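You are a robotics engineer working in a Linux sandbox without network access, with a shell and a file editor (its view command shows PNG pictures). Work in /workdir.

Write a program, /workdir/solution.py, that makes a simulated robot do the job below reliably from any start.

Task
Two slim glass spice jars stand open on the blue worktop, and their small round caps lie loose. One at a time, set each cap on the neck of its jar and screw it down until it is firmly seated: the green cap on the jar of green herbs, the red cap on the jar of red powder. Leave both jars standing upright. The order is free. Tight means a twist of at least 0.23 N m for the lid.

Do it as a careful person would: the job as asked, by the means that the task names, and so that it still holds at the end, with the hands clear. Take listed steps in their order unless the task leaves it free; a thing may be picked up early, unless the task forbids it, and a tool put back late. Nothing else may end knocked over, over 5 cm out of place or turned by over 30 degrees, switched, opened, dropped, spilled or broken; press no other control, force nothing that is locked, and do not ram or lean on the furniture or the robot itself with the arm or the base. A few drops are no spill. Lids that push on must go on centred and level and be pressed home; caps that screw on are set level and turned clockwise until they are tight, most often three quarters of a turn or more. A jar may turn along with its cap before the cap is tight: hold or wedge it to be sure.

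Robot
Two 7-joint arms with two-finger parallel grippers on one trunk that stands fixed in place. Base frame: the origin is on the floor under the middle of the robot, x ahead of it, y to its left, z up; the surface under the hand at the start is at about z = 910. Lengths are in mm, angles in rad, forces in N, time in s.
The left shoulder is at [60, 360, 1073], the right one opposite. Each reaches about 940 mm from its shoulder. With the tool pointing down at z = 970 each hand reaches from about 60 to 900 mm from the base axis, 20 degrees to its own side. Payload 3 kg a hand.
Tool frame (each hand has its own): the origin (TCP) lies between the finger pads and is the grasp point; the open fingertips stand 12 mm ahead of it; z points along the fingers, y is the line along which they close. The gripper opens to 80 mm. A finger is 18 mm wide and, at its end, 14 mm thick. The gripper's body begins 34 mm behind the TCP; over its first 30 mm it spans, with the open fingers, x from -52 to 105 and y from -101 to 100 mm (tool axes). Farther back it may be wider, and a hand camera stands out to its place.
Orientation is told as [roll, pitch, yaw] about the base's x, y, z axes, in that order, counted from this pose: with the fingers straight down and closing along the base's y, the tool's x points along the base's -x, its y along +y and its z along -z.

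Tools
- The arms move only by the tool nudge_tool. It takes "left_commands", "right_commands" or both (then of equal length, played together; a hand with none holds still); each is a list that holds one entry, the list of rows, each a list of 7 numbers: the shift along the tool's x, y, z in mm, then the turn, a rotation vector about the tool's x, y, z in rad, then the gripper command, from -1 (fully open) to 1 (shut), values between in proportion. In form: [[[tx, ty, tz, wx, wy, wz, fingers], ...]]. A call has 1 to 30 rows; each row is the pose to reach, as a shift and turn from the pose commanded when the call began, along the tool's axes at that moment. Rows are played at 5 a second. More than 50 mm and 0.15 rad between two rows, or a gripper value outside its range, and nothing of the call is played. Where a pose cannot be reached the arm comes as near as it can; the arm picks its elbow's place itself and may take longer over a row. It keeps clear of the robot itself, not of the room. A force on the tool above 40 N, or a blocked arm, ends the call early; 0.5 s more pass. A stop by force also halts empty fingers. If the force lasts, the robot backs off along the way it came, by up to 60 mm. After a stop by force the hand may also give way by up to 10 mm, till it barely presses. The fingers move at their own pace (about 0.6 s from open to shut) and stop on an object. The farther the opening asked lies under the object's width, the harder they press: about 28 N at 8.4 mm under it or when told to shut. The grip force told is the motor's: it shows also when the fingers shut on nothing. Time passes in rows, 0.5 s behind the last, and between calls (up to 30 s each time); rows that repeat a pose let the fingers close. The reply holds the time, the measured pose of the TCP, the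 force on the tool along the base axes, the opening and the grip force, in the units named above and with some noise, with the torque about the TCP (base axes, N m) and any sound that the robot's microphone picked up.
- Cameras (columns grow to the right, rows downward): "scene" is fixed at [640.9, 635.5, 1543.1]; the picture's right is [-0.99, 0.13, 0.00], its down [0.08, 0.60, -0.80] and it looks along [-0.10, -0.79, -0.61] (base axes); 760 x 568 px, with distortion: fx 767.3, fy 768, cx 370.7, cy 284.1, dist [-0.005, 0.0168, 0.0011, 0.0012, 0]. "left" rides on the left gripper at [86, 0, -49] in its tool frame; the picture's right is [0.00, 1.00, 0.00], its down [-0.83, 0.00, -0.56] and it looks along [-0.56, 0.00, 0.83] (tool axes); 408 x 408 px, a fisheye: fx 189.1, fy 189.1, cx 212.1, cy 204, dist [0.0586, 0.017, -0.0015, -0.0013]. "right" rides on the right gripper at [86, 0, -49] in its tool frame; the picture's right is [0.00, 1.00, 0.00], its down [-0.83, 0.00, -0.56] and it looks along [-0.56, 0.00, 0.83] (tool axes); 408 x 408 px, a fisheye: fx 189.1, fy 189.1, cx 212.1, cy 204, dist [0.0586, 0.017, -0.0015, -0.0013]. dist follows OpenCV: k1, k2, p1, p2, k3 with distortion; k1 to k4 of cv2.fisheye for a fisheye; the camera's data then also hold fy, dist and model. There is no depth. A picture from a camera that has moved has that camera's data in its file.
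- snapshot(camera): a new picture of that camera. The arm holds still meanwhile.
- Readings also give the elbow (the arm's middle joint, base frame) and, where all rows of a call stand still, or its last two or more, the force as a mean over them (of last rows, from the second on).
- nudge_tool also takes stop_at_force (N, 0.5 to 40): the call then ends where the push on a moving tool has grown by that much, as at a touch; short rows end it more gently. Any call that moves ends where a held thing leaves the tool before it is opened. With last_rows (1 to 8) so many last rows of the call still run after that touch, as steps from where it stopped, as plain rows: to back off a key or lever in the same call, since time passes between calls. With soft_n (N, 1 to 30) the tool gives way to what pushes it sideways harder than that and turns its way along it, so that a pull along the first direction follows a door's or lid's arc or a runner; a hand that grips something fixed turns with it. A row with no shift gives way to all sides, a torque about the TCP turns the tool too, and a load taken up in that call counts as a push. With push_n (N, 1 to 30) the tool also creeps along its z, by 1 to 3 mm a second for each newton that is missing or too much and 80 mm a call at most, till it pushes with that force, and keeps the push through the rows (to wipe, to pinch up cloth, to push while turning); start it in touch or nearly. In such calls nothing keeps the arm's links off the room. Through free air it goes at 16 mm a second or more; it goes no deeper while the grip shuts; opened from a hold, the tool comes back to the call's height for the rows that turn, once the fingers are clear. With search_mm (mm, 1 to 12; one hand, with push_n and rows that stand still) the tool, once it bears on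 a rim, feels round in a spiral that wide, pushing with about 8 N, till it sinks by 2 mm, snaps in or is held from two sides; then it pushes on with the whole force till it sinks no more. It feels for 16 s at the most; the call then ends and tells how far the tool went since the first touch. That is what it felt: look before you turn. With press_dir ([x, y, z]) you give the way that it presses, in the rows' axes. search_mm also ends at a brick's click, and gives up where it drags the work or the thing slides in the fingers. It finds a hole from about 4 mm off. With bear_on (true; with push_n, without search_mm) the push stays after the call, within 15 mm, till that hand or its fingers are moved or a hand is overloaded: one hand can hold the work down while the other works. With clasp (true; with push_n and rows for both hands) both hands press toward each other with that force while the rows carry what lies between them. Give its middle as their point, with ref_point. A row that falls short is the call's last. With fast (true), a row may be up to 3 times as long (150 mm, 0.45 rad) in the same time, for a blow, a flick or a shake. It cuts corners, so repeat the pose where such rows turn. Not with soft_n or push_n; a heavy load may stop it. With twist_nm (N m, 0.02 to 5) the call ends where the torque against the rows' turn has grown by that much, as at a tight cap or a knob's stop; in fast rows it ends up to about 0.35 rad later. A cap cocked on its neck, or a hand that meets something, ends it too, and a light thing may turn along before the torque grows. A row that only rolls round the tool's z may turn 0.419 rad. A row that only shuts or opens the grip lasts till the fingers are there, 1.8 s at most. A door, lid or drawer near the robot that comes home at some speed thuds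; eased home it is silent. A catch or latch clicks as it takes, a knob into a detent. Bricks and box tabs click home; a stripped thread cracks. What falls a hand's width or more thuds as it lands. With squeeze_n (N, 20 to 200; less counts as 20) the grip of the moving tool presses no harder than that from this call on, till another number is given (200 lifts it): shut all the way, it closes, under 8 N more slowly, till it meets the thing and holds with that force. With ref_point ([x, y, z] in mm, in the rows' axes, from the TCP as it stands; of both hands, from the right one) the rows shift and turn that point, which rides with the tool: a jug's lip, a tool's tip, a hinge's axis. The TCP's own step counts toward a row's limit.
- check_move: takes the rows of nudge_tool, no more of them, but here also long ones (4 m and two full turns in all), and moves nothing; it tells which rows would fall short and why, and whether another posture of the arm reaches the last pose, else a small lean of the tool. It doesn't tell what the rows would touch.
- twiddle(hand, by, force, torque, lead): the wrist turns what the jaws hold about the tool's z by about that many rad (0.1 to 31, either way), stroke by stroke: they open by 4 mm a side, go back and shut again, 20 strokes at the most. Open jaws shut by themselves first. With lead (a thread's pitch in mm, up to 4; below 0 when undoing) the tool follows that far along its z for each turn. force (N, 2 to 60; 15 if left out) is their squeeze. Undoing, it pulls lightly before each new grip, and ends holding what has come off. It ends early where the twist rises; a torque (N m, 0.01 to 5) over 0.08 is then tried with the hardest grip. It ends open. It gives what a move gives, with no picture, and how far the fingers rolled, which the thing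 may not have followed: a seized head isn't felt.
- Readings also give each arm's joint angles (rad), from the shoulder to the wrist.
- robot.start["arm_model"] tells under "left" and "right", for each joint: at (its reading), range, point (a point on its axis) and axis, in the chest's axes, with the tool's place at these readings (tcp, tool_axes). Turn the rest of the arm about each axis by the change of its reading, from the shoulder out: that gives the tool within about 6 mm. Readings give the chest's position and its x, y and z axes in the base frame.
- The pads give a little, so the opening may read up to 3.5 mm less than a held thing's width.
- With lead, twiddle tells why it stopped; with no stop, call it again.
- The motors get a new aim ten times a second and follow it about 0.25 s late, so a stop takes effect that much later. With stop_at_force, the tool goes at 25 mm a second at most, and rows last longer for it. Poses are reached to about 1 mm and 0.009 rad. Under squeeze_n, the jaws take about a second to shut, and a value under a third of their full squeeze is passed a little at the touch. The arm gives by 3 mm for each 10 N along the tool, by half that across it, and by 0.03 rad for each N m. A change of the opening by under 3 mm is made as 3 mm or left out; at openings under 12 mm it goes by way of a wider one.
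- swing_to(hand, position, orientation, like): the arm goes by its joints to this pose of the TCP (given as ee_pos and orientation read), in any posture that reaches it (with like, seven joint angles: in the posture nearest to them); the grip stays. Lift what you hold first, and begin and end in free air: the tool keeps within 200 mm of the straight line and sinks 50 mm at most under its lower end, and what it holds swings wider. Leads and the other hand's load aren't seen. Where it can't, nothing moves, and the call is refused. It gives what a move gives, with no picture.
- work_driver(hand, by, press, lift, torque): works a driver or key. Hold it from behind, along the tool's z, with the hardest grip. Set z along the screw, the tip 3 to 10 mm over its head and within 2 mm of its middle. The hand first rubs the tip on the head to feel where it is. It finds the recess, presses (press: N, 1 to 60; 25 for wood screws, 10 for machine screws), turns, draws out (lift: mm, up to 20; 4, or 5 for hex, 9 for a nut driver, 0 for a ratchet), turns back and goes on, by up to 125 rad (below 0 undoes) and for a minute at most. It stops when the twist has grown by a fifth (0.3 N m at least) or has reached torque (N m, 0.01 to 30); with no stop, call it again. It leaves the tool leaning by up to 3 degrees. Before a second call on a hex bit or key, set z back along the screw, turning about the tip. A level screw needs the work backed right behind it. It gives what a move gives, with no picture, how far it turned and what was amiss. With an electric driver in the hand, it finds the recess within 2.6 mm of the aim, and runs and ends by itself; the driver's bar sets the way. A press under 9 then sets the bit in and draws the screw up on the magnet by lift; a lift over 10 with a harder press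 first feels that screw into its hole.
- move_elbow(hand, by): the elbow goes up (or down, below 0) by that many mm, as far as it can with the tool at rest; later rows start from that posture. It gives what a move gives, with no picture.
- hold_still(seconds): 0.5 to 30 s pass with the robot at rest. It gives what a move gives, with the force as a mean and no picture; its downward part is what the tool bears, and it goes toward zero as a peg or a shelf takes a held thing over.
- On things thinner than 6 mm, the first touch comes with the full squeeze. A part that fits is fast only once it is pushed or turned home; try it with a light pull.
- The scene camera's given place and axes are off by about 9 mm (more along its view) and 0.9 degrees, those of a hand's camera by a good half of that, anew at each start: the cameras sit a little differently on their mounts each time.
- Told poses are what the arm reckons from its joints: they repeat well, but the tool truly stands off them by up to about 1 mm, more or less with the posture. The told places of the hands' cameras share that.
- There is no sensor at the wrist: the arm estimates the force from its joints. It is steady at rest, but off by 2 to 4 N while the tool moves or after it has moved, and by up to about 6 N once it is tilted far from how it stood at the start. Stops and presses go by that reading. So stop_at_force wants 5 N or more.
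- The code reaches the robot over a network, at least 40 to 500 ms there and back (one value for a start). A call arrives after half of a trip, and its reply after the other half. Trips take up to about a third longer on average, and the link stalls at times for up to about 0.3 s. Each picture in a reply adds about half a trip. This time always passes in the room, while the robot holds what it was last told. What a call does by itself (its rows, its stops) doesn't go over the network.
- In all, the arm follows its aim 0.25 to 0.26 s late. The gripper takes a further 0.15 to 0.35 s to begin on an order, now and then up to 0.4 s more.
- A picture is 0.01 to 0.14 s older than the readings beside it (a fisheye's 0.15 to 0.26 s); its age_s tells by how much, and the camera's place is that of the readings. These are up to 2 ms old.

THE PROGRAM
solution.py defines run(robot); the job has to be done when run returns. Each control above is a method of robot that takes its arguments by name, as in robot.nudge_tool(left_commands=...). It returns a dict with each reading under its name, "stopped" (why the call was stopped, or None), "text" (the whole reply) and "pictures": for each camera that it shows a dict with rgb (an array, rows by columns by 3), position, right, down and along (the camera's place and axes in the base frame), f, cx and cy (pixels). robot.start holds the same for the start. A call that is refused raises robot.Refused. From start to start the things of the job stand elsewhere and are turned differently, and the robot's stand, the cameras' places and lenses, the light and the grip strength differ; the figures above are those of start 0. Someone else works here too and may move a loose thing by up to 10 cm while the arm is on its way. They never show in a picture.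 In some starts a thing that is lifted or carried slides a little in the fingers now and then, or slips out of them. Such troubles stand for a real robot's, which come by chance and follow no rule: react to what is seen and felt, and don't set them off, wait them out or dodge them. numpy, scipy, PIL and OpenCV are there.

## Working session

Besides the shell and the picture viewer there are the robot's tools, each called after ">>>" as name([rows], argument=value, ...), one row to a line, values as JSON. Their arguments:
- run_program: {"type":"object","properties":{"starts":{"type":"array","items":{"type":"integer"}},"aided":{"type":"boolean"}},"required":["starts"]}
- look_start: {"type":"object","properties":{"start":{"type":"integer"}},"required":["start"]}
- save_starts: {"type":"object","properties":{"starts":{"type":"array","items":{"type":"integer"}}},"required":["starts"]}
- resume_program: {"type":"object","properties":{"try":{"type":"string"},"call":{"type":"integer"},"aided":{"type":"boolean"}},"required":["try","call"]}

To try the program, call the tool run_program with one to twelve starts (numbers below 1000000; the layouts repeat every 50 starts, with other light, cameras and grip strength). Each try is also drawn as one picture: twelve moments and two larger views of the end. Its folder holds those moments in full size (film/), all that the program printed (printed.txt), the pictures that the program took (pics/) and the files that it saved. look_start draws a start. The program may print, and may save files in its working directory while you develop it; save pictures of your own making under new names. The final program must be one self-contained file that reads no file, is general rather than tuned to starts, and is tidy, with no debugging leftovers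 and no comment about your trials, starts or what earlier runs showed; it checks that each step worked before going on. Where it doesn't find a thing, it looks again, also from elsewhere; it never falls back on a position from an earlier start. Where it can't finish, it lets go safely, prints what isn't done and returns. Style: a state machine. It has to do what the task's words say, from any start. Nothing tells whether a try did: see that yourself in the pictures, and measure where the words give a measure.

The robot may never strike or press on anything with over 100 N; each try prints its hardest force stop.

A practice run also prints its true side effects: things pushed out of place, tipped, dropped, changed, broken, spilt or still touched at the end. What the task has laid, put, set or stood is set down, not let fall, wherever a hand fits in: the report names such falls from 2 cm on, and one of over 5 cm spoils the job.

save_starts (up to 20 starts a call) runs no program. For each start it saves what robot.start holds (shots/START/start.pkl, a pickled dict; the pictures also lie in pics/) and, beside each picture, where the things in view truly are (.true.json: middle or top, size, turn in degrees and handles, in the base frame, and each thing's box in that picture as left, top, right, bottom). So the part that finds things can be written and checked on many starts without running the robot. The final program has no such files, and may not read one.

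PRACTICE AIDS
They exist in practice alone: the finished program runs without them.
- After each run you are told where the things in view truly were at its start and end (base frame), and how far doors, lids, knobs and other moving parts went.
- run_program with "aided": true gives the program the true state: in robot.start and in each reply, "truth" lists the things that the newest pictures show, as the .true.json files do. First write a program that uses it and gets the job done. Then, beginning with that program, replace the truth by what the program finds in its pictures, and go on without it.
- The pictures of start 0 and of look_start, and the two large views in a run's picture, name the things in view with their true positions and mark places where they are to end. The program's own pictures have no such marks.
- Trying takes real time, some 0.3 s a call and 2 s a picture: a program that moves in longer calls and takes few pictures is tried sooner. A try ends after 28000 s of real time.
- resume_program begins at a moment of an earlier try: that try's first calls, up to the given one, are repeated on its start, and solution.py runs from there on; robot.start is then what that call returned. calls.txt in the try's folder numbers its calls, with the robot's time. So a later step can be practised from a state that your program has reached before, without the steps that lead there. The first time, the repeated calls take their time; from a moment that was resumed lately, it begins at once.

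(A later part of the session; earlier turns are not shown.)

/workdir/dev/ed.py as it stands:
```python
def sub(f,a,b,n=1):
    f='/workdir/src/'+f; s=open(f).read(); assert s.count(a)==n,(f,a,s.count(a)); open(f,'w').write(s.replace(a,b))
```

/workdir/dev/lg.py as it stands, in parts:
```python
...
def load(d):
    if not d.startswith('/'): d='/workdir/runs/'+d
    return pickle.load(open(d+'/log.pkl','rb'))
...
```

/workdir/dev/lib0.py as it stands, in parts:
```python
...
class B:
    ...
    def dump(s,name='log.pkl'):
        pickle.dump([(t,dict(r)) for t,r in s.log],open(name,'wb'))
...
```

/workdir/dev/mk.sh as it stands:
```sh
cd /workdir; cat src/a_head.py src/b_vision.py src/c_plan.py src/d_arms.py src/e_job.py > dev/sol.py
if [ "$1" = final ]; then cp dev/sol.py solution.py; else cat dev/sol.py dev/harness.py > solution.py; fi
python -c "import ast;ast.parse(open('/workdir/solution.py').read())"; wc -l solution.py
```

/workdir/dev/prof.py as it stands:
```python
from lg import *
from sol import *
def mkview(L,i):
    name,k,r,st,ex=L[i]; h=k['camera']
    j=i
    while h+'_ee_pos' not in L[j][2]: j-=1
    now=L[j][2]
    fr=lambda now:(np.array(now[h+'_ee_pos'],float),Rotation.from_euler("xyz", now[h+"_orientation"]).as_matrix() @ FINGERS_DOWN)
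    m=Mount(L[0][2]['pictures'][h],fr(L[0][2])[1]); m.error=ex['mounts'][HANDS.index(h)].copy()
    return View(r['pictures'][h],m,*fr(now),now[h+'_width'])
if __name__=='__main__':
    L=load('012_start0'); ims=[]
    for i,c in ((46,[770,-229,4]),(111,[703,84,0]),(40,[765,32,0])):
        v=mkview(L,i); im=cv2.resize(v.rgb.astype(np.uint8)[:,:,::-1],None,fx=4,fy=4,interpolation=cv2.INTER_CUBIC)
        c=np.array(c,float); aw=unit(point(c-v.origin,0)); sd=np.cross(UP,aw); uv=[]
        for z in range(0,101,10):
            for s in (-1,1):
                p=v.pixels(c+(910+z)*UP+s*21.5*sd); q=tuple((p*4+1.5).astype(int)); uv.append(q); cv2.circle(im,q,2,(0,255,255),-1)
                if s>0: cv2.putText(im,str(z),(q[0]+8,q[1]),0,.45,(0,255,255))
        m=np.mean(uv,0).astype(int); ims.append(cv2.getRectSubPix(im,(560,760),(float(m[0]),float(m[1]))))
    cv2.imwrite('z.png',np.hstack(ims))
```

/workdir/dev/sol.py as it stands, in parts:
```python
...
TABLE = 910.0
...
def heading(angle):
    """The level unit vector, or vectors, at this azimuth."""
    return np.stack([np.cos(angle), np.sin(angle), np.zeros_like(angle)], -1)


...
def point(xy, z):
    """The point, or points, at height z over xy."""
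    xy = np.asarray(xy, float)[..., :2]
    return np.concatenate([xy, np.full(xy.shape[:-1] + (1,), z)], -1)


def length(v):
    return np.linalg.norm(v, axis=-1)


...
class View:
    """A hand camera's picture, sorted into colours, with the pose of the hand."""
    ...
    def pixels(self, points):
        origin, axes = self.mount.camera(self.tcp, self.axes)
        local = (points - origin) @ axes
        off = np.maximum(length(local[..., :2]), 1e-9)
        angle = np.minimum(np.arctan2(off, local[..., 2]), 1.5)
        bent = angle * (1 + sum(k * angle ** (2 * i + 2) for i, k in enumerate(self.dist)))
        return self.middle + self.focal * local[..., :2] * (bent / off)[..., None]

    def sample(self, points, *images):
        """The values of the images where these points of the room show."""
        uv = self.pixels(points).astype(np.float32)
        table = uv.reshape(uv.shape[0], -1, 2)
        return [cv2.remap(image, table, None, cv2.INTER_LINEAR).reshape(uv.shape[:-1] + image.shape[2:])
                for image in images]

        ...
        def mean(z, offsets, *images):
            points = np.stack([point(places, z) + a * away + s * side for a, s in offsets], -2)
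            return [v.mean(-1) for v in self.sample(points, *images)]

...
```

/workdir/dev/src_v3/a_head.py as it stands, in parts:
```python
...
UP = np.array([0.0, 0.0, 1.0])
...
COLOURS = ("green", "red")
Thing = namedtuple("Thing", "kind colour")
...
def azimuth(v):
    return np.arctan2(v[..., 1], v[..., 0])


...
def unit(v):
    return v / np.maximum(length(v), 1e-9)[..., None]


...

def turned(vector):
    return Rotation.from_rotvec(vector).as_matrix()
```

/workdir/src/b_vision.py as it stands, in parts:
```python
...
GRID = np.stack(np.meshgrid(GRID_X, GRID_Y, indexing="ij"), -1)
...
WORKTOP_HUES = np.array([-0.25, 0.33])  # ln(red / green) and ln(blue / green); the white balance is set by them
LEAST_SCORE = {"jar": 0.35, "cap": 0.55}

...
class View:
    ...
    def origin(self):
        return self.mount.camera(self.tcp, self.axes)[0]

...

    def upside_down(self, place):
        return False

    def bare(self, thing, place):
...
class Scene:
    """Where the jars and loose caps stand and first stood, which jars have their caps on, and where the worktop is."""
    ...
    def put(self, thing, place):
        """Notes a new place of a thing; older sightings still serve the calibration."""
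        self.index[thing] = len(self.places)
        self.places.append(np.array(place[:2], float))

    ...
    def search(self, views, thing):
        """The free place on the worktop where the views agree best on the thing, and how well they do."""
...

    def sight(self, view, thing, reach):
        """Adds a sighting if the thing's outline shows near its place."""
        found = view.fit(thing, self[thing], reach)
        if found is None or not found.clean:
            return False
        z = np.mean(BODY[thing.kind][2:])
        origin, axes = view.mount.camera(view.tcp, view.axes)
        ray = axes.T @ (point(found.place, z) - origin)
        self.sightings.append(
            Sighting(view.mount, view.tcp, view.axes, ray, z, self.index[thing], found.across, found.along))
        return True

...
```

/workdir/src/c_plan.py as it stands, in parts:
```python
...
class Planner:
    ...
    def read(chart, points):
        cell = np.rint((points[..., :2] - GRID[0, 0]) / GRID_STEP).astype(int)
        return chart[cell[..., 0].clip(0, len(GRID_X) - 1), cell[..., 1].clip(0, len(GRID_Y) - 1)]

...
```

View /workdir/dev/z2.png

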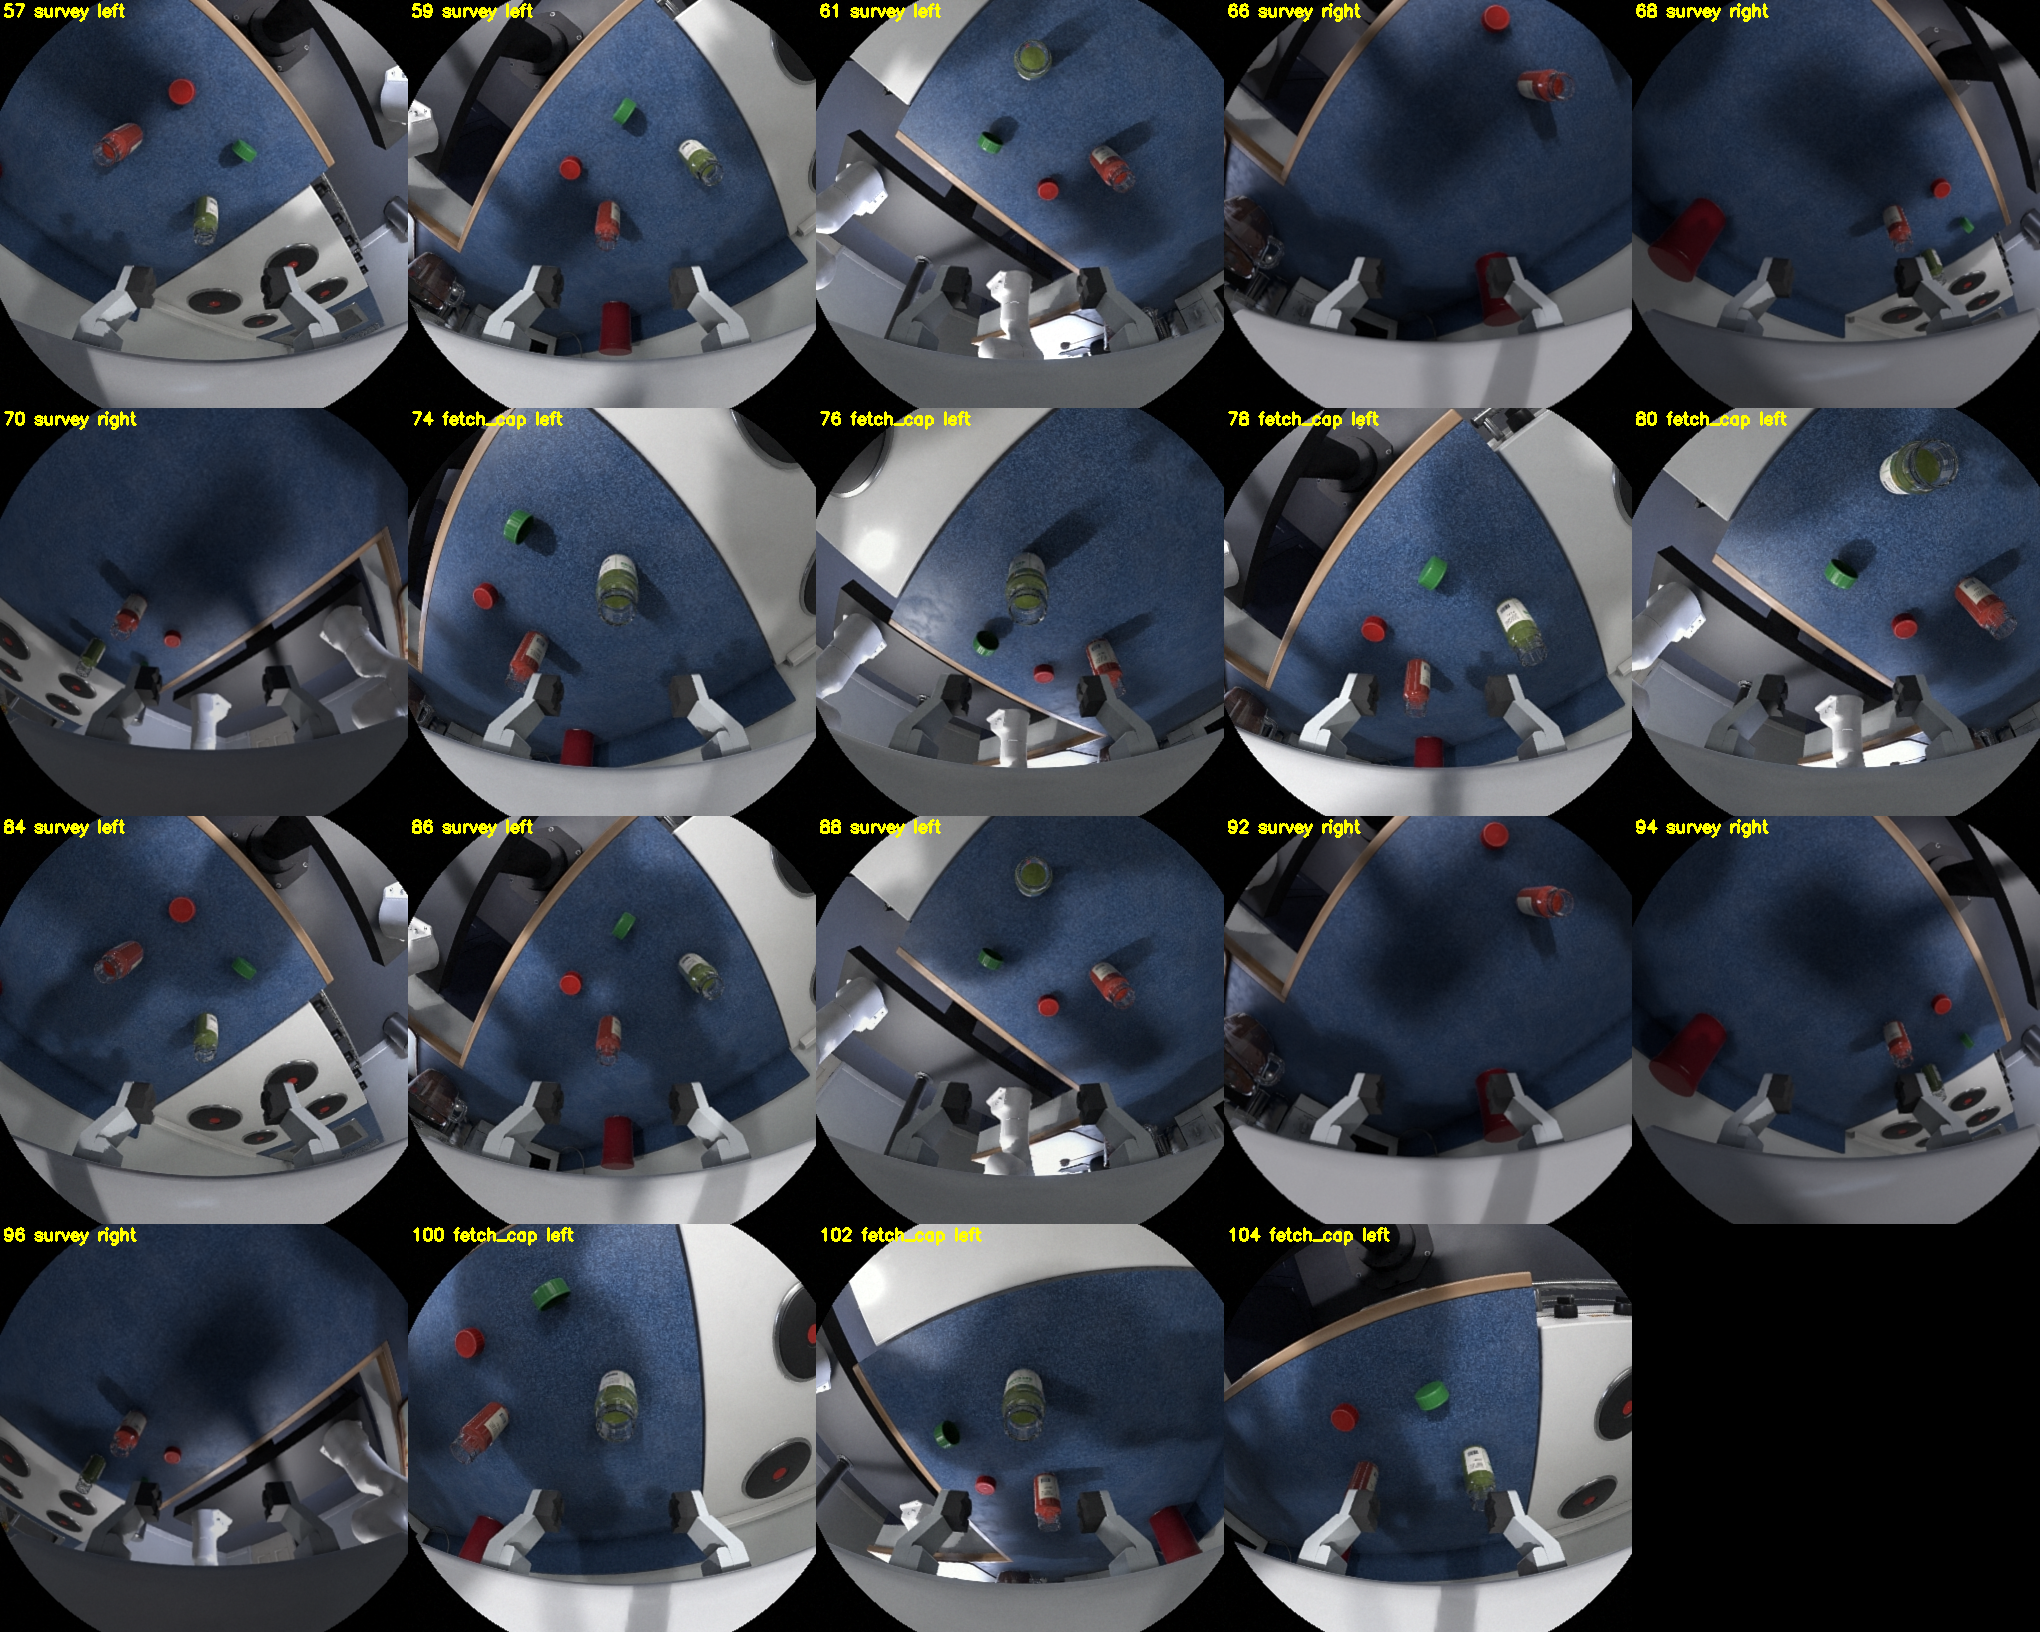

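```bash
cd /workdir/dev; sh mk.sh >/dev/null; cat > u1.py <<'E'
from prof import *
import glob,os
rows=[];D=[]
for d in sorted(glob.glob('../runs/03[0-9]_*')):
    n=os.path.basename(d)
    if not os.path.exists(d+'/log.pkl') or n[:3] in('031','032','033'): continue
    L=load(n); cur={}
    for i,(name,k,r,st,ex) in enumerate(L):
        if name=='snapshot' and st[:1]==['fetch_cap'] and 'take' in st or name=='snapshot' and st[:2]==['fetch_cap','pinpoint']:
            col=ex['step'].split("'")[1]; p=ex['places'].get(('cap',col))
            ts=[t for t in r.get('truth') or [] if t['name']=='lid' and np.hypot(*(np.array(t['centre'][:2])-p))<25]
            if not ts: continue
            v=mkview(L,i)
            if length(v.tcp[:2]-p)>10: continue
            D.append(dict(run=n,i=i,col=col,p=p,true=np.array(ts[0]['centre']),tilt=ts[0].get('tilt') or 0,close='take' in st,pic=r['pictures'][k['camera']],mount=v.mount,tcp=v.tcp,axes=v.axes,w=60.))
pickle.dump(D,open('caps.pkl','wb'))
print(len(D),sum(d['close'] for d in D),[(d['run'],d['i'],d['tilt']) for d in D if d['tilt']>20 and d['close']])
E
python u1.py
cat > u2.py <<'E'
from prof import *
D=pickle.load(open('caps.pkl','rb'))
ims=[]
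for close in (True,False):
  inv=[d for d in D if d['close']==close and d['tilt']>150][::1 if close else 2][:8]; up=[d for d in D if d['close']==close and d['tilt']<20][::4 if close else 9][:16-len(inv)]
  for d in inv+up:
    v=View(d['pic'],d['mount'],d['tcp'],d['axes'],60.); c=v.pixels(point(d['p'],TABLE+12)); s=120 if close else 60
    im=cv2.resize(cv2.getRectSubPix(v.rgb.astype(np.uint8)[:,:,::-1].copy(),(s,s),tuple(map(float,c))),(200,200),interpolation=cv2.INTER_CUBIC)
    cv2.putText(im,f"{d['run'][9:]} {d['tilt']}",(2,14),0,.5,(0,255,255)); ims.append(im)
while len(ims)%8: ims.append(ims[0]*0)
cv2.imwrite('z.png',np.vstack([np.hstack(ims[i:i+8]) for i in range(0,len(ims),8)]))
E
python u2.py
```

```text
245 69 [('037_start1', 80, 180), ('037_start1', 120, 180), ('038_start20', 339, 90), ('038_start24', 79, 180), ('038_start3', 79, 180), ('038_start33', 94, 180), ('038_start36', 80, 180), ('038_start53', 79, 180), ('038_start70', 80, 180), ('038_start74', 81, 180)]
```

View /workdir/dev/z.png

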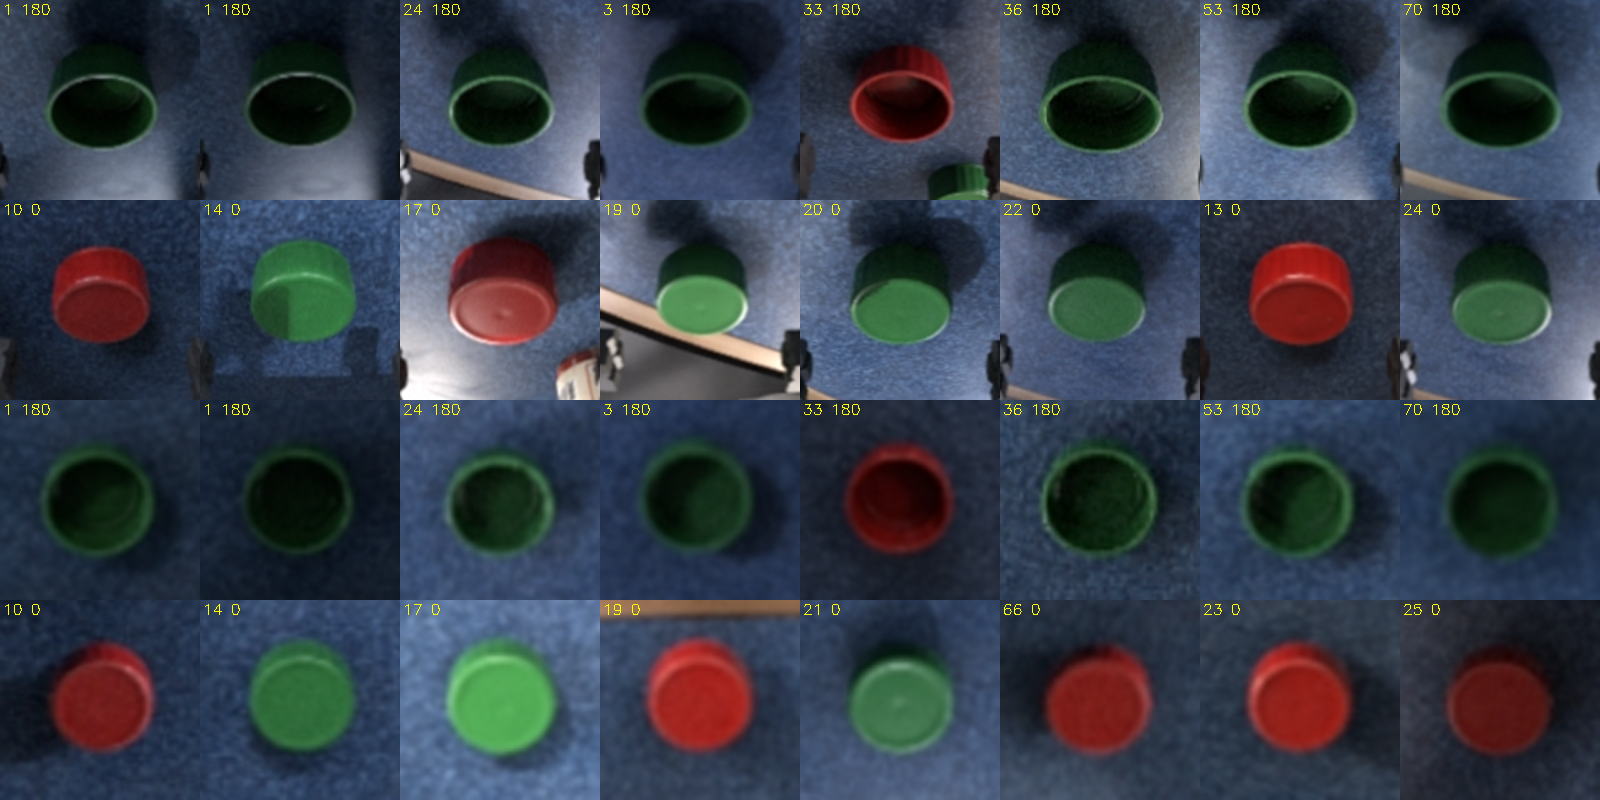

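```bash
cd /workdir/dev; cat > u3.py <<'E'
from prof import *
np.set_printoptions(precision=2)
D=pickle.load(open('caps.pkl','rb'))
def hollow(v,col,place):
    rings=np.array([10.,13.,16.5,17.5,18.5,19.5])[:,None,None]*heading(np.arange(0,6.2,.4))
    light=v.sample(point(place,TABLE+18.)+rings,v.rgb)[0][...,1 if col=='green' else 0]+3
    return np.median(light[:2].mean(0)/light[2:].max(0))
for close in (True,False):
  for inv in (True,False):
    S=[d for d in D if d['close']==close and (d['tilt']>150 if inv else d['tilt']<20)]
    for off in (0,2.):
      x=np.sort([hollow(View(d['pic'],d['mount'],d['tcp'],d['axes'],60.),d['col'],d['p']+off*heading(np.array(k*1.))[:2]) for k,d in enumerate(S)])
      print(close,inv,off,len(x),x[::-1][:9] if inv else x[:9])
E
python u3.py
```

```text
True True 0 9 [0.38 0.28 0.28 0.27 0.26 0.2  0.19 0.18 0.16]
True True 2.0 9 [0.36 0.33 0.31 0.27 0.27 0.26 0.25 0.24 0.21]
True False 0 59 [0.78 0.79 0.84 0.87 0.88 0.9  0.9  0.91 0.92]
True False 2.0 59 [0.81 0.83 0.84 0.86 0.88 0.9  0.9  0.91 0.91]
False True 0 18 [0.64 0.62 0.61 0.52 0.5  0.49 0.44 0.44 0.4 ]
False True 2.0 18 [0.8  0.77 0.58 0.57 0.51 0.45 0.44 0.43 0.41]
False False 0 118 [0.89 0.91 0.92 0.93 0.93 0.93 0.93 0.93 0.94]
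False False 2.0 118 [0.92 0.93 0.93 0.93 0.94 0.94 0.94 0.95 0.95]
```

```bash
cd /workdir/dev; cp -r ../src src_v4; cat > /tmp/e.py <<'E'
from ed import sub
sub('b_vision.py','''    def upside_down(self, place):
        return False
''','''    def hollow(self, colour, end, axis):
        """How much darker than its rim this end of a cap shows: near 0 for the closed end, over 0.5 for the open one."""
        rings = np.array([10.0, 13.0, 16.5, 17.5, 18.5, 19.5])[:, None, None] * circle(axis)
        light = self.sample(end + rings, self.rgb)[0][..., ("red", "green").index(colour)] + 3.0
        return 1.0 - np.median(light[:2].mean(0) / light[2:].max(0))
''')
sub('a_head.py','''def turned(vector):''','''def circle(axis):
    """Unit vectors all round an axis."""
    return turned(np.arange(16)[:, None] * np.pi / 8 * axis) @ unit(np.cross(axis, [1.0, 2.0, 3.0]))


def turned(vector):''')
sub('b_vision.py','''    def sight(self, view, thing, reach):''','''    def lie(self, views, cap):
        """The middle and the axis with which a loose cap's rims keep best within its colour in the views."""
        axes = np.vstack([UP, heading(np.radians(np.arange(0.0, 180.0, 10.0)))])
        middles = np.array([point(self[cap] + NEARBY, TABLE + 19.5 - 10.5 * axis[2]) for axis in axes])
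        rims = np.array([[18.0 * circle(axis) + end * axis for end in (-7.5, 7.5)] for axis in axes]).reshape(len(axes), 1, -1, 3)
        score = total = 1e-6
        for view in views:
            tint, seen = view.sample(middles[:, :, None] + rims, view.tint[cap], view.open)
            weight = seen.min() * length(middles[0, 0] - view.origin) ** -2
            score, total = score + weight * tint.mean(-1), total + weight
        score = score / total
        self.dbg = score.max(1)
        best = np.unravel_index(score.argmax(), score.shape)
        return middles[best], axes[best[0]]

    def sight(self, view, thing, reach):''')
sub('b_vision.py','''LEAST_SCORE =''','''NEARBY = np.stack(np.meshgrid(*[np.arange(-20.0, 21.0, 2.0)] * 2), -1).reshape(-1, 2)
LEAST_SCORE =''')
E
PYTHONPATH=. python /tmp/e.py; sed -i 's/score = total = 1e-6/score = total = 1e-12/' ../src/b_vision.py; sh mk.sh; cat > u4.py <<'E'
from prof import *
import glob,os,time
np.set_printoptions(precision=2)
for d in sorted(sum([glob.glob('../runs/'+p+'*') for p in sys.argv[1:]],[])):
    n=os.path.basename(d)
    if not os.path.exists(d+'/log.pkl'): continue
    L=load(n); grp=[]; T={}; cnt=0
    for i,(name,k,r,st,ex) in enumerate(L+[('x',{},{},['x'],{})]):
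        for t in r.get('truth') or []:
            if t['name']=='lid':
                T={a:b for a,b in T.items() if np.hypot(*(np.array(a[:2])-t['centre'][:2]))>30}; T[tuple(t['centre'])]=(i,t.get('tilt') or 0)
        if st[:1]==['survey']:
            if name=='snapshot': grp.append(i)
        elif grp:
            cnt+=1
            if cnt<4:
              V=[mkview(L,j) for j in grp]; S=Scene([]); 
              for view in V:
                blue, seen = view.sample(point(GRID, TABLE), view.blue, view.open); S.blue = np.maximum(S.blue, cv2.blur(blue * seen, (3, 3)))
              for c in COLOURS:
                cap=Thing('cap',c); p,s=S.search(V,cap)
                near=[(b[0],a,b[1]) for a,b in T.items() if np.hypot(*(np.array(a[:2])-p))<30]
                if not near: print(n,grp[0],c,'none',round(s,2)); continue
                _,a,tilt=max(near); S.put(cap,p); t0=time.time(); m,ax=S.lie(V,cap)
                print(n,grp[0],c,'tilt',tilt,'z',a[2],'search %.2f'%s,'flat %.2f edge %.2f'%(S.dbg[0],S.dbg[1:].max()),'err %.1f'%length(m[:2]-a[:2]),round(np.degrees(azimuth(ax))),'%.1fs'%(time.time()-t0))
            grp=[]
E
python u4.py 038 037 035_start2
```

```text
1278 solution.py
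035_start23 3 green tilt 0 z 919.0 search 0.81 flat 0.66 edge 0.75 err 3.0 70 0.2s
035_start23 3 red tilt 0 z 919.0 search 0.74 flat 0.62 edge 0.71 err 3.6 160 0.2s
035_start24 3 green tilt 0 z 919.0 search 0.87 flat 0.79 edge 0.87 err 0.0 90 0.1s
035_start24 3 red tilt 0 z 919.0 search 0.90 flat 0.82 edge 0.83 err 2.8 0 0.2s
035_start25 3 green tilt 0 z 919.0 search 0.86 flat 0.71 edge 0.73 err 1.0 120 0.2s
035_start25 3 red tilt 0 z 919.0 search 0.85 flat 0.65 edge 0.79 err 5.4 50 0.2s
035_start25 35 green tilt 0 z 919.0 search 0.89 flat 0.86 edge 0.84 err 1.0 0 0.2s
035_start25 35 red tilt 0 z 919.0 search 0.90 flat 0.87 edge 0.81 err 1.0 0 0.1s
035_start26 3 green tilt 0 z 919.0 search 0.77 flat 0.57 edge 0.57 err 3.0 20 0.2s
035_start26 3 red tilt 0 z 919.0 search 0.79 flat 0.81 edge 0.78 err 2.2 0 0.2s
035_start27 3 green tilt 0 z 919.0 search 0.85 flat 0.71 edge 0.71 err 6.0 0 0.2s
035_start27 3 red tilt 0 z 919.0 search 0.67 flat 0.70 edge 0.64 err 7.3 0 0.2s
035_start27 221 green tilt 0 z 1004.0 search 0.19 flat 0.37 edge 0.45 err 24.0 80 0.1s
035_start27 221 red tilt 0 z 1004.0 search 0.13 flat 0.58 edge 0.72 err 17.9 160 0.2s
035_start27 255 green tilt 0 z 1004.0 search 0.18 flat 0.35 edge 0.44 err 26.0 80 0.2s
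035_start27 255 red tilt 0 z 1004.0 search 0.19 flat 0.63 edge 0.83 err 7.2 160 0.2s
035_start28 3 green tilt 0 z 919.0 search 0.84 flat 0.86 edge 0.88 err 4.5 140 0.2s
035_start28 3 red tilt 0 z 919.0 search 0.87 flat 0.77 edge 0.80 err 2.2 40 0.2s
035_start29 3 green tilt 0 z 919.0 search 0.81 flat 0.69 edge 0.68 err 3.2 0 0.2s
035_start29 3 red tilt 0 z 919.0 search 0.81 flat 0.82 edge 0.79 err 0.0 0 0.2s
035_start29 156 green tilt 0 z 919.0 search 0.80 flat 0.65 edge 0.73 err 2.2 110 0.2s
035_start29 156 red tilt 0 z 919.0 search 0.78 flat 0.89 edge 0.87 err 1.0 0 0.2s
037_start1 3 green tilt 0 z 919.0 search 0.85 flat 0.72 edge 0.70 err 5.0 0 0.2s
037_start1 3 red tilt 0 z 919.0 search 0.77 flat 0.71 edge 0.77 err 7.2 30 0.2s
037_start1 56 green tilt 180 z 919.0 search 0.88 flat 0.88 edge 0.81 err 1.4 0 0.2s
037_start1 56 red tilt 0 z 919.0 search 0.84 flat 0.83 edge 0.83 err 1.0 0 0.2s
037_start1 96 green tilt 180 z 919.0 search 0.89 flat 0.87 edge 0.86 err 1.0 0 0.2s
037_start1 96 red tilt 0 z 919.0 search 0.83 flat 0.89 edge 0.81 err 1.0 0 0.2s
038_start20 3 green tilt 0 z 919.0 search 0.82 flat 0.72 edge 0.78 err 5.1 170 0.2s
038_start20 3 red tilt 0 z 919.0 search 0.87 flat 0.72 edge 0.75 err 2.2 30 0.2s
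038_start20 57 green tilt 90 z 930.0 search 0.76 flat 0.47 edge 0.82 err 2.2 10 0.2s
038_start20 57 red tilt 0 z 919.0 search 0.90 flat 0.88 edge 0.85 err 1.0 0 0.1s
038_start20 84 green tilt 90 z 930.0 search 0.71 flat 0.45 edge 0.74 err 2.2 10 0.2s
038_start20 84 red tilt 0 z 919.0 search 0.90 flat 0.83 edge 0.86 err 3.6 10 0.2s
038_start24 3 green tilt 0 z 919.0 search 0.87 flat 0.81 edge 0.87 err 0.0 90 0.1s
038_start24 3 red tilt 0 z 919.0 search 0.90 flat 0.83 edge 0.83 err 2.8 170 0.2s
038_start24 55 green tilt 180 z 919.0 search 0.88 flat 0.80 edge 0.82 err 2.0 140 0.2s
038_start24 55 red tilt 0 z 919.0 search 0.91 flat 0.92 edge 0.80 err 0.0 0 0.1s
038_start3 3 green tilt 0 z 919.0 search 0.86 flat 0.78 edge 0.76 err 4.5 0 0.1s
038_start3 3 red tilt 0 z 919.0 search 0.77 flat 0.69 edge 0.70 err 6.0 10 0.2s
038_start3 55 green tilt 180 z 919.0 search 0.88 flat 0.92 edge 0.86 err 1.0 0 0.2s
038_start3 55 red tilt 0 z 919.0 search 0.82 flat 0.87 edge 0.82 err 0.0 0 0.2s
038_start33 3 green tilt 0 z 919.0 search 0.87 flat 0.70 edge 0.81 err 2.0 120 0.2s
038_start33 3 red tilt 0 z 919.0 search 0.86 flat 0.67 edge 0.79 err 2.8 170 0.2s
038_start33 22 green tilt 0 z 919.0 search 0.90 flat 0.90 edge 0.82 err 0.0 0 0.1s
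038_start33 22 red tilt 0 z 919.0 search 0.90 flat 0.88 edge 0.79 err 0.0 0 0.2s
038_start33 72 green tilt 0 z 919.0 search 0.90 flat 0.91 edge 0.84 err 1.0 0 0.2s
038_start33 72 red tilt 180 z 919.0 search 0.90 flat 0.95 edge 0.83 err 1.4 0 0.2s
038_start36 3 green tilt 0 z 919.0 search 0.85 flat 0.71 edge 0.76 err 10.0 0 0.2s
038_start36 3 red tilt 0 z 919.0 search 0.72 flat 0.75 edge 0.88 err 2.2 0 0.2s
038_start36 56 green tilt 180 z 919.0 search 0.89 flat 0.84 edge 0.85 err 0.0 100 0.2s
038_start36 56 red tilt 0 z 919.0 search 0.79 flat 0.85 edge 0.83 err 1.0 0 0.2s
038_start53 3 green tilt 0 z 919.0 search 0.71 flat 0.56 edge 0.65 err 7.8 10 0.2s
038_start53 3 red tilt 0 z 919.0 search 0.74 flat 0.80 edge 0.77 err 7.0 0 0.2s
038_start53 54 green tilt 180 z 919.0 search 0.88 flat 0.92 edge 0.86 err 1.0 0 0.2s
038_start53 54 red tilt 0 z 919.0 search 0.86 flat 0.86 edge 0.82 err 0.0 0 0.2s
038_start70 3 green tilt 0 z 919.0 search 0.76 flat 0.67 edge 0.73 err 6.3 0 0.2s
038_start70 3 red tilt 0 z 919.0 search 0.77 flat 0.69 edge 0.71 err 10.0 10 0.2s
038_start70 56 green tilt 180 z 919.0 search 0.84 flat 0.83 edge 0.80 err 2.0 0 0.1s
038_start70 56 red tilt 0 z 919.0 search 0.91 flat 0.90 edge 0.82 err 1.0 0 0.2s
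038_start74 3 green tilt 0 z 919.0 search 0.87 flat 0.89 edge 0.84 err 0.0 0 0.2s
038_start74 3 red tilt 0 z 919.0 search 0.90 flat 0.82 edge 0.74 err 2.0 0 0.2s
038_start74 57 green tilt 180 z 919.0 search 0.87 flat 0.82 edge 0.84 err 1.0 100 0.2s
038_start74 57 red tilt 0 z 919.0 search 0.91 flat 0.94 edge 0.80 err 0.0 0 0.2s
```

```bash
cd /workdir/dev; cat > /tmp/e.py <<'E'
from ed import sub
import re
s=open('/workdir/src/b_vision.py').read()
a=s.index('    def lie(self'); b=s.index('    def sight(self')
s=s[:a]+'''    def lie(self, views, cap):
        """The place and the axis of a loose cap: upright if it lies flat, level if it stands on its edge."""
        axes = np.vstack([UP, heading(np.radians(np.arange(0.0, 180.0, 10.0)))])
        views = sorted(views, key=lambda view: length(point(self[cap], TABLE) - view.origin))[:4]
        covers = np.array([[view.cover(cap, self[cap], axis) for view in views] for axis in axes])
        score = covers[..., 2].sum(1)
        self.dbg = score / len(views)
        best = score.argmax()
        return np.average(covers[best, :, :2], 0, np.maximum(covers[best, :, 2], 1.0) ** 4), axes[best]

'''+s[b:]
open('/workdir/src/b_vision.py','w').write(s)
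sub('b_vision.py','NEARBY = np.stack(np.meshgrid(*[np.arange(-20.0, 21.0, 2.0)] * 2), -1).reshape(-1, 2)','PATCH = np.stack(np.meshgrid(*[np.arange(-44.0, 45.0)] * 2), -1)')
sub('b_vision.py','''    def hollow(self''','''    def cover(self, cap, place, axis):
        """Where near a place a cap with this axis best covers its colour, and the area that it then covers."""
        middle = point(place, TABLE + 19.5 - 10.5 * axis[2])
        plane = circle(unit(middle - self.origin))[[0, 4]]
        tint, seen = self.sample(middle + PATCH @ plane, self.tint[cap], self.open)
        rims = np.vstack([19.0 * circle(axis) + end * axis for end in (-8.5, 8.5)]) @ plane.T
        shape = np.zeros((49, 49), np.float32)
        cv2.fillConvexPoly(shape, cv2.convexHull(np.rint(rims + 24.0).astype(np.int32)), 1.0)
        _, area, _, corner = cv2.minMaxLoc(cv2.matchTemplate((2 * tint - 1) * seen, shape, cv2.TM_CCORR))
        ray = middle + (np.array(corner) - 20.0) @ plane - self.origin
        return np.append((self.origin + ray * (middle[2] - self.origin[2]) / ray[2])[:2], area)

    def hollow(self''')
E
PYTHONPATH=. python /tmp/e.py; sh mk.sh; sed -i "s/'flat %.2f edge %.2f'%(S.dbg\[0\],S.dbg\[1:\].max())/'flat %.0f edge %.0f ratio %.2f'%(S.dbg[0],S.dbg[1:].max(),S.dbg[1:].max()\/S.dbg[0])/" u4.py; python u4.py 038 037 035 030 > /tmp/u4.txt; grep -v "z 100" /tmp/u4.txt | grep ratio | sort -k15 -n -r | head -14; wc -l /tmp/u4.txt;  grep -v "z 100" /tmp/u4.txt | grep ratio | sort -k17 -n -r | head -5; grep -v "z 100" /tmp/u4.txt | grep ratio | sort -k11 -n | head -5
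```

```text
1285 solution.py
038_start20 84 green tilt 90 z 930.0 search 0.71 flat 269 edge 480 ratio 1.78 err 2.3 10 0.1s
038_start20 57 green tilt 90 z 930.0 search 0.76 flat 354 edge 542 ratio 1.53 err 1.9 10 0.1s
035_start29 156 green tilt 0 z 919.0 search 0.80 flat 760 edge 683 ratio 0.90 err 0.8 0 0.1s
035_start29 3 green tilt 0 z 919.0 search 0.81 flat 835 edge 743 ratio 0.89 err 2.8 0 0.1s
037_start1 96 green tilt 180 z 919.0 search 0.89 flat 1223 edge 1062 ratio 0.87 err 2.2 0 0.1s
037_start1 56 green tilt 180 z 919.0 search 0.88 flat 1209 edge 1051 ratio 0.87 err 1.4 0 0.1s
030_start18 3 green tilt 0 z 919.0 search 0.88 flat 1022 edge 888 ratio 0.87 err 2.1 0 0.1s
035_start27 3 red tilt 0 z 919.0 search 0.67 flat 792 edge 677 ratio 0.86 err 7.5 0 0.1s
030_start19 3 red tilt 0 z 919.0 search 0.74 flat 848 edge 728 ratio 0.86 err 1.5 0 0.1s
030_start19 3 green tilt 0 z 919.0 search 0.79 flat 620 edge 530 ratio 0.85 err 8.3 0 0.1s
030_start15 3 green tilt 0 z 919.0 search 0.82 flat 989 edge 839 ratio 0.85 err 2.2 0 0.1s
037_start1 3 red tilt 0 z 919.0 search 0.77 flat 805 edge 675 ratio 0.84 err 4.3 0 0.1s
035_start27 3 green tilt 0 z 919.0 search 0.85 flat 771 edge 646 ratio 0.84 err 4.8 0 0.1s
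038_start53 54 red tilt 0 z 919.0 search 0.86 flat 887 edge 740 ratio 0.83 err 0.9 0 0.1s
124 /tmp/u4.txt
030_start19 3 green tilt 0 z 919.0 search 0.79 flat 620 edge 530 ratio 0.85 err 8.3 0 0.1s
035_start27 3 red tilt 0 z 919.0 search 0.67 flat 792 edge 677 ratio 0.86 err 7.5 0 0.1s
038_start53 3 green tilt 0 z 919.0 search 0.71 flat 804 edge 641 ratio 0.80 err 7.2 0 0.1s
035_start31 3 red tilt 0 z 919.0 search 0.84 flat 1197 edge 967 ratio 0.81 err 7.0 0 0.1s
035_start23 3 green tilt 0 z 919.0 search 0.81 flat 1255 edge 974 ratio 0.78 err 6.0 0 0.1s
038_start20 84 green tilt 90 z 930.0 search 0.71 flat 269 edge 480 ratio 1.78 err 2.3 10 0.1s
038_start20 57 green tilt 90 z 930.0 search 0.76 flat 354 edge 542 ratio 1.53 err 1.9 10 0.1s
030_start19 3 green tilt 0 z 919.0 search 0.79 flat 620 edge 530 ratio 0.85 err 8.3 0 0.1s
035_start29 156 green tilt 0 z 919.0 search 0.80 flat 760 edge 683 ratio 0.90 err 0.8 0 0.1s
035_start27 3 green tilt 0 z 919.0 search 0.85 flat 771 edge 646 ratio 0.84 err 4.8 0 0.1s
```

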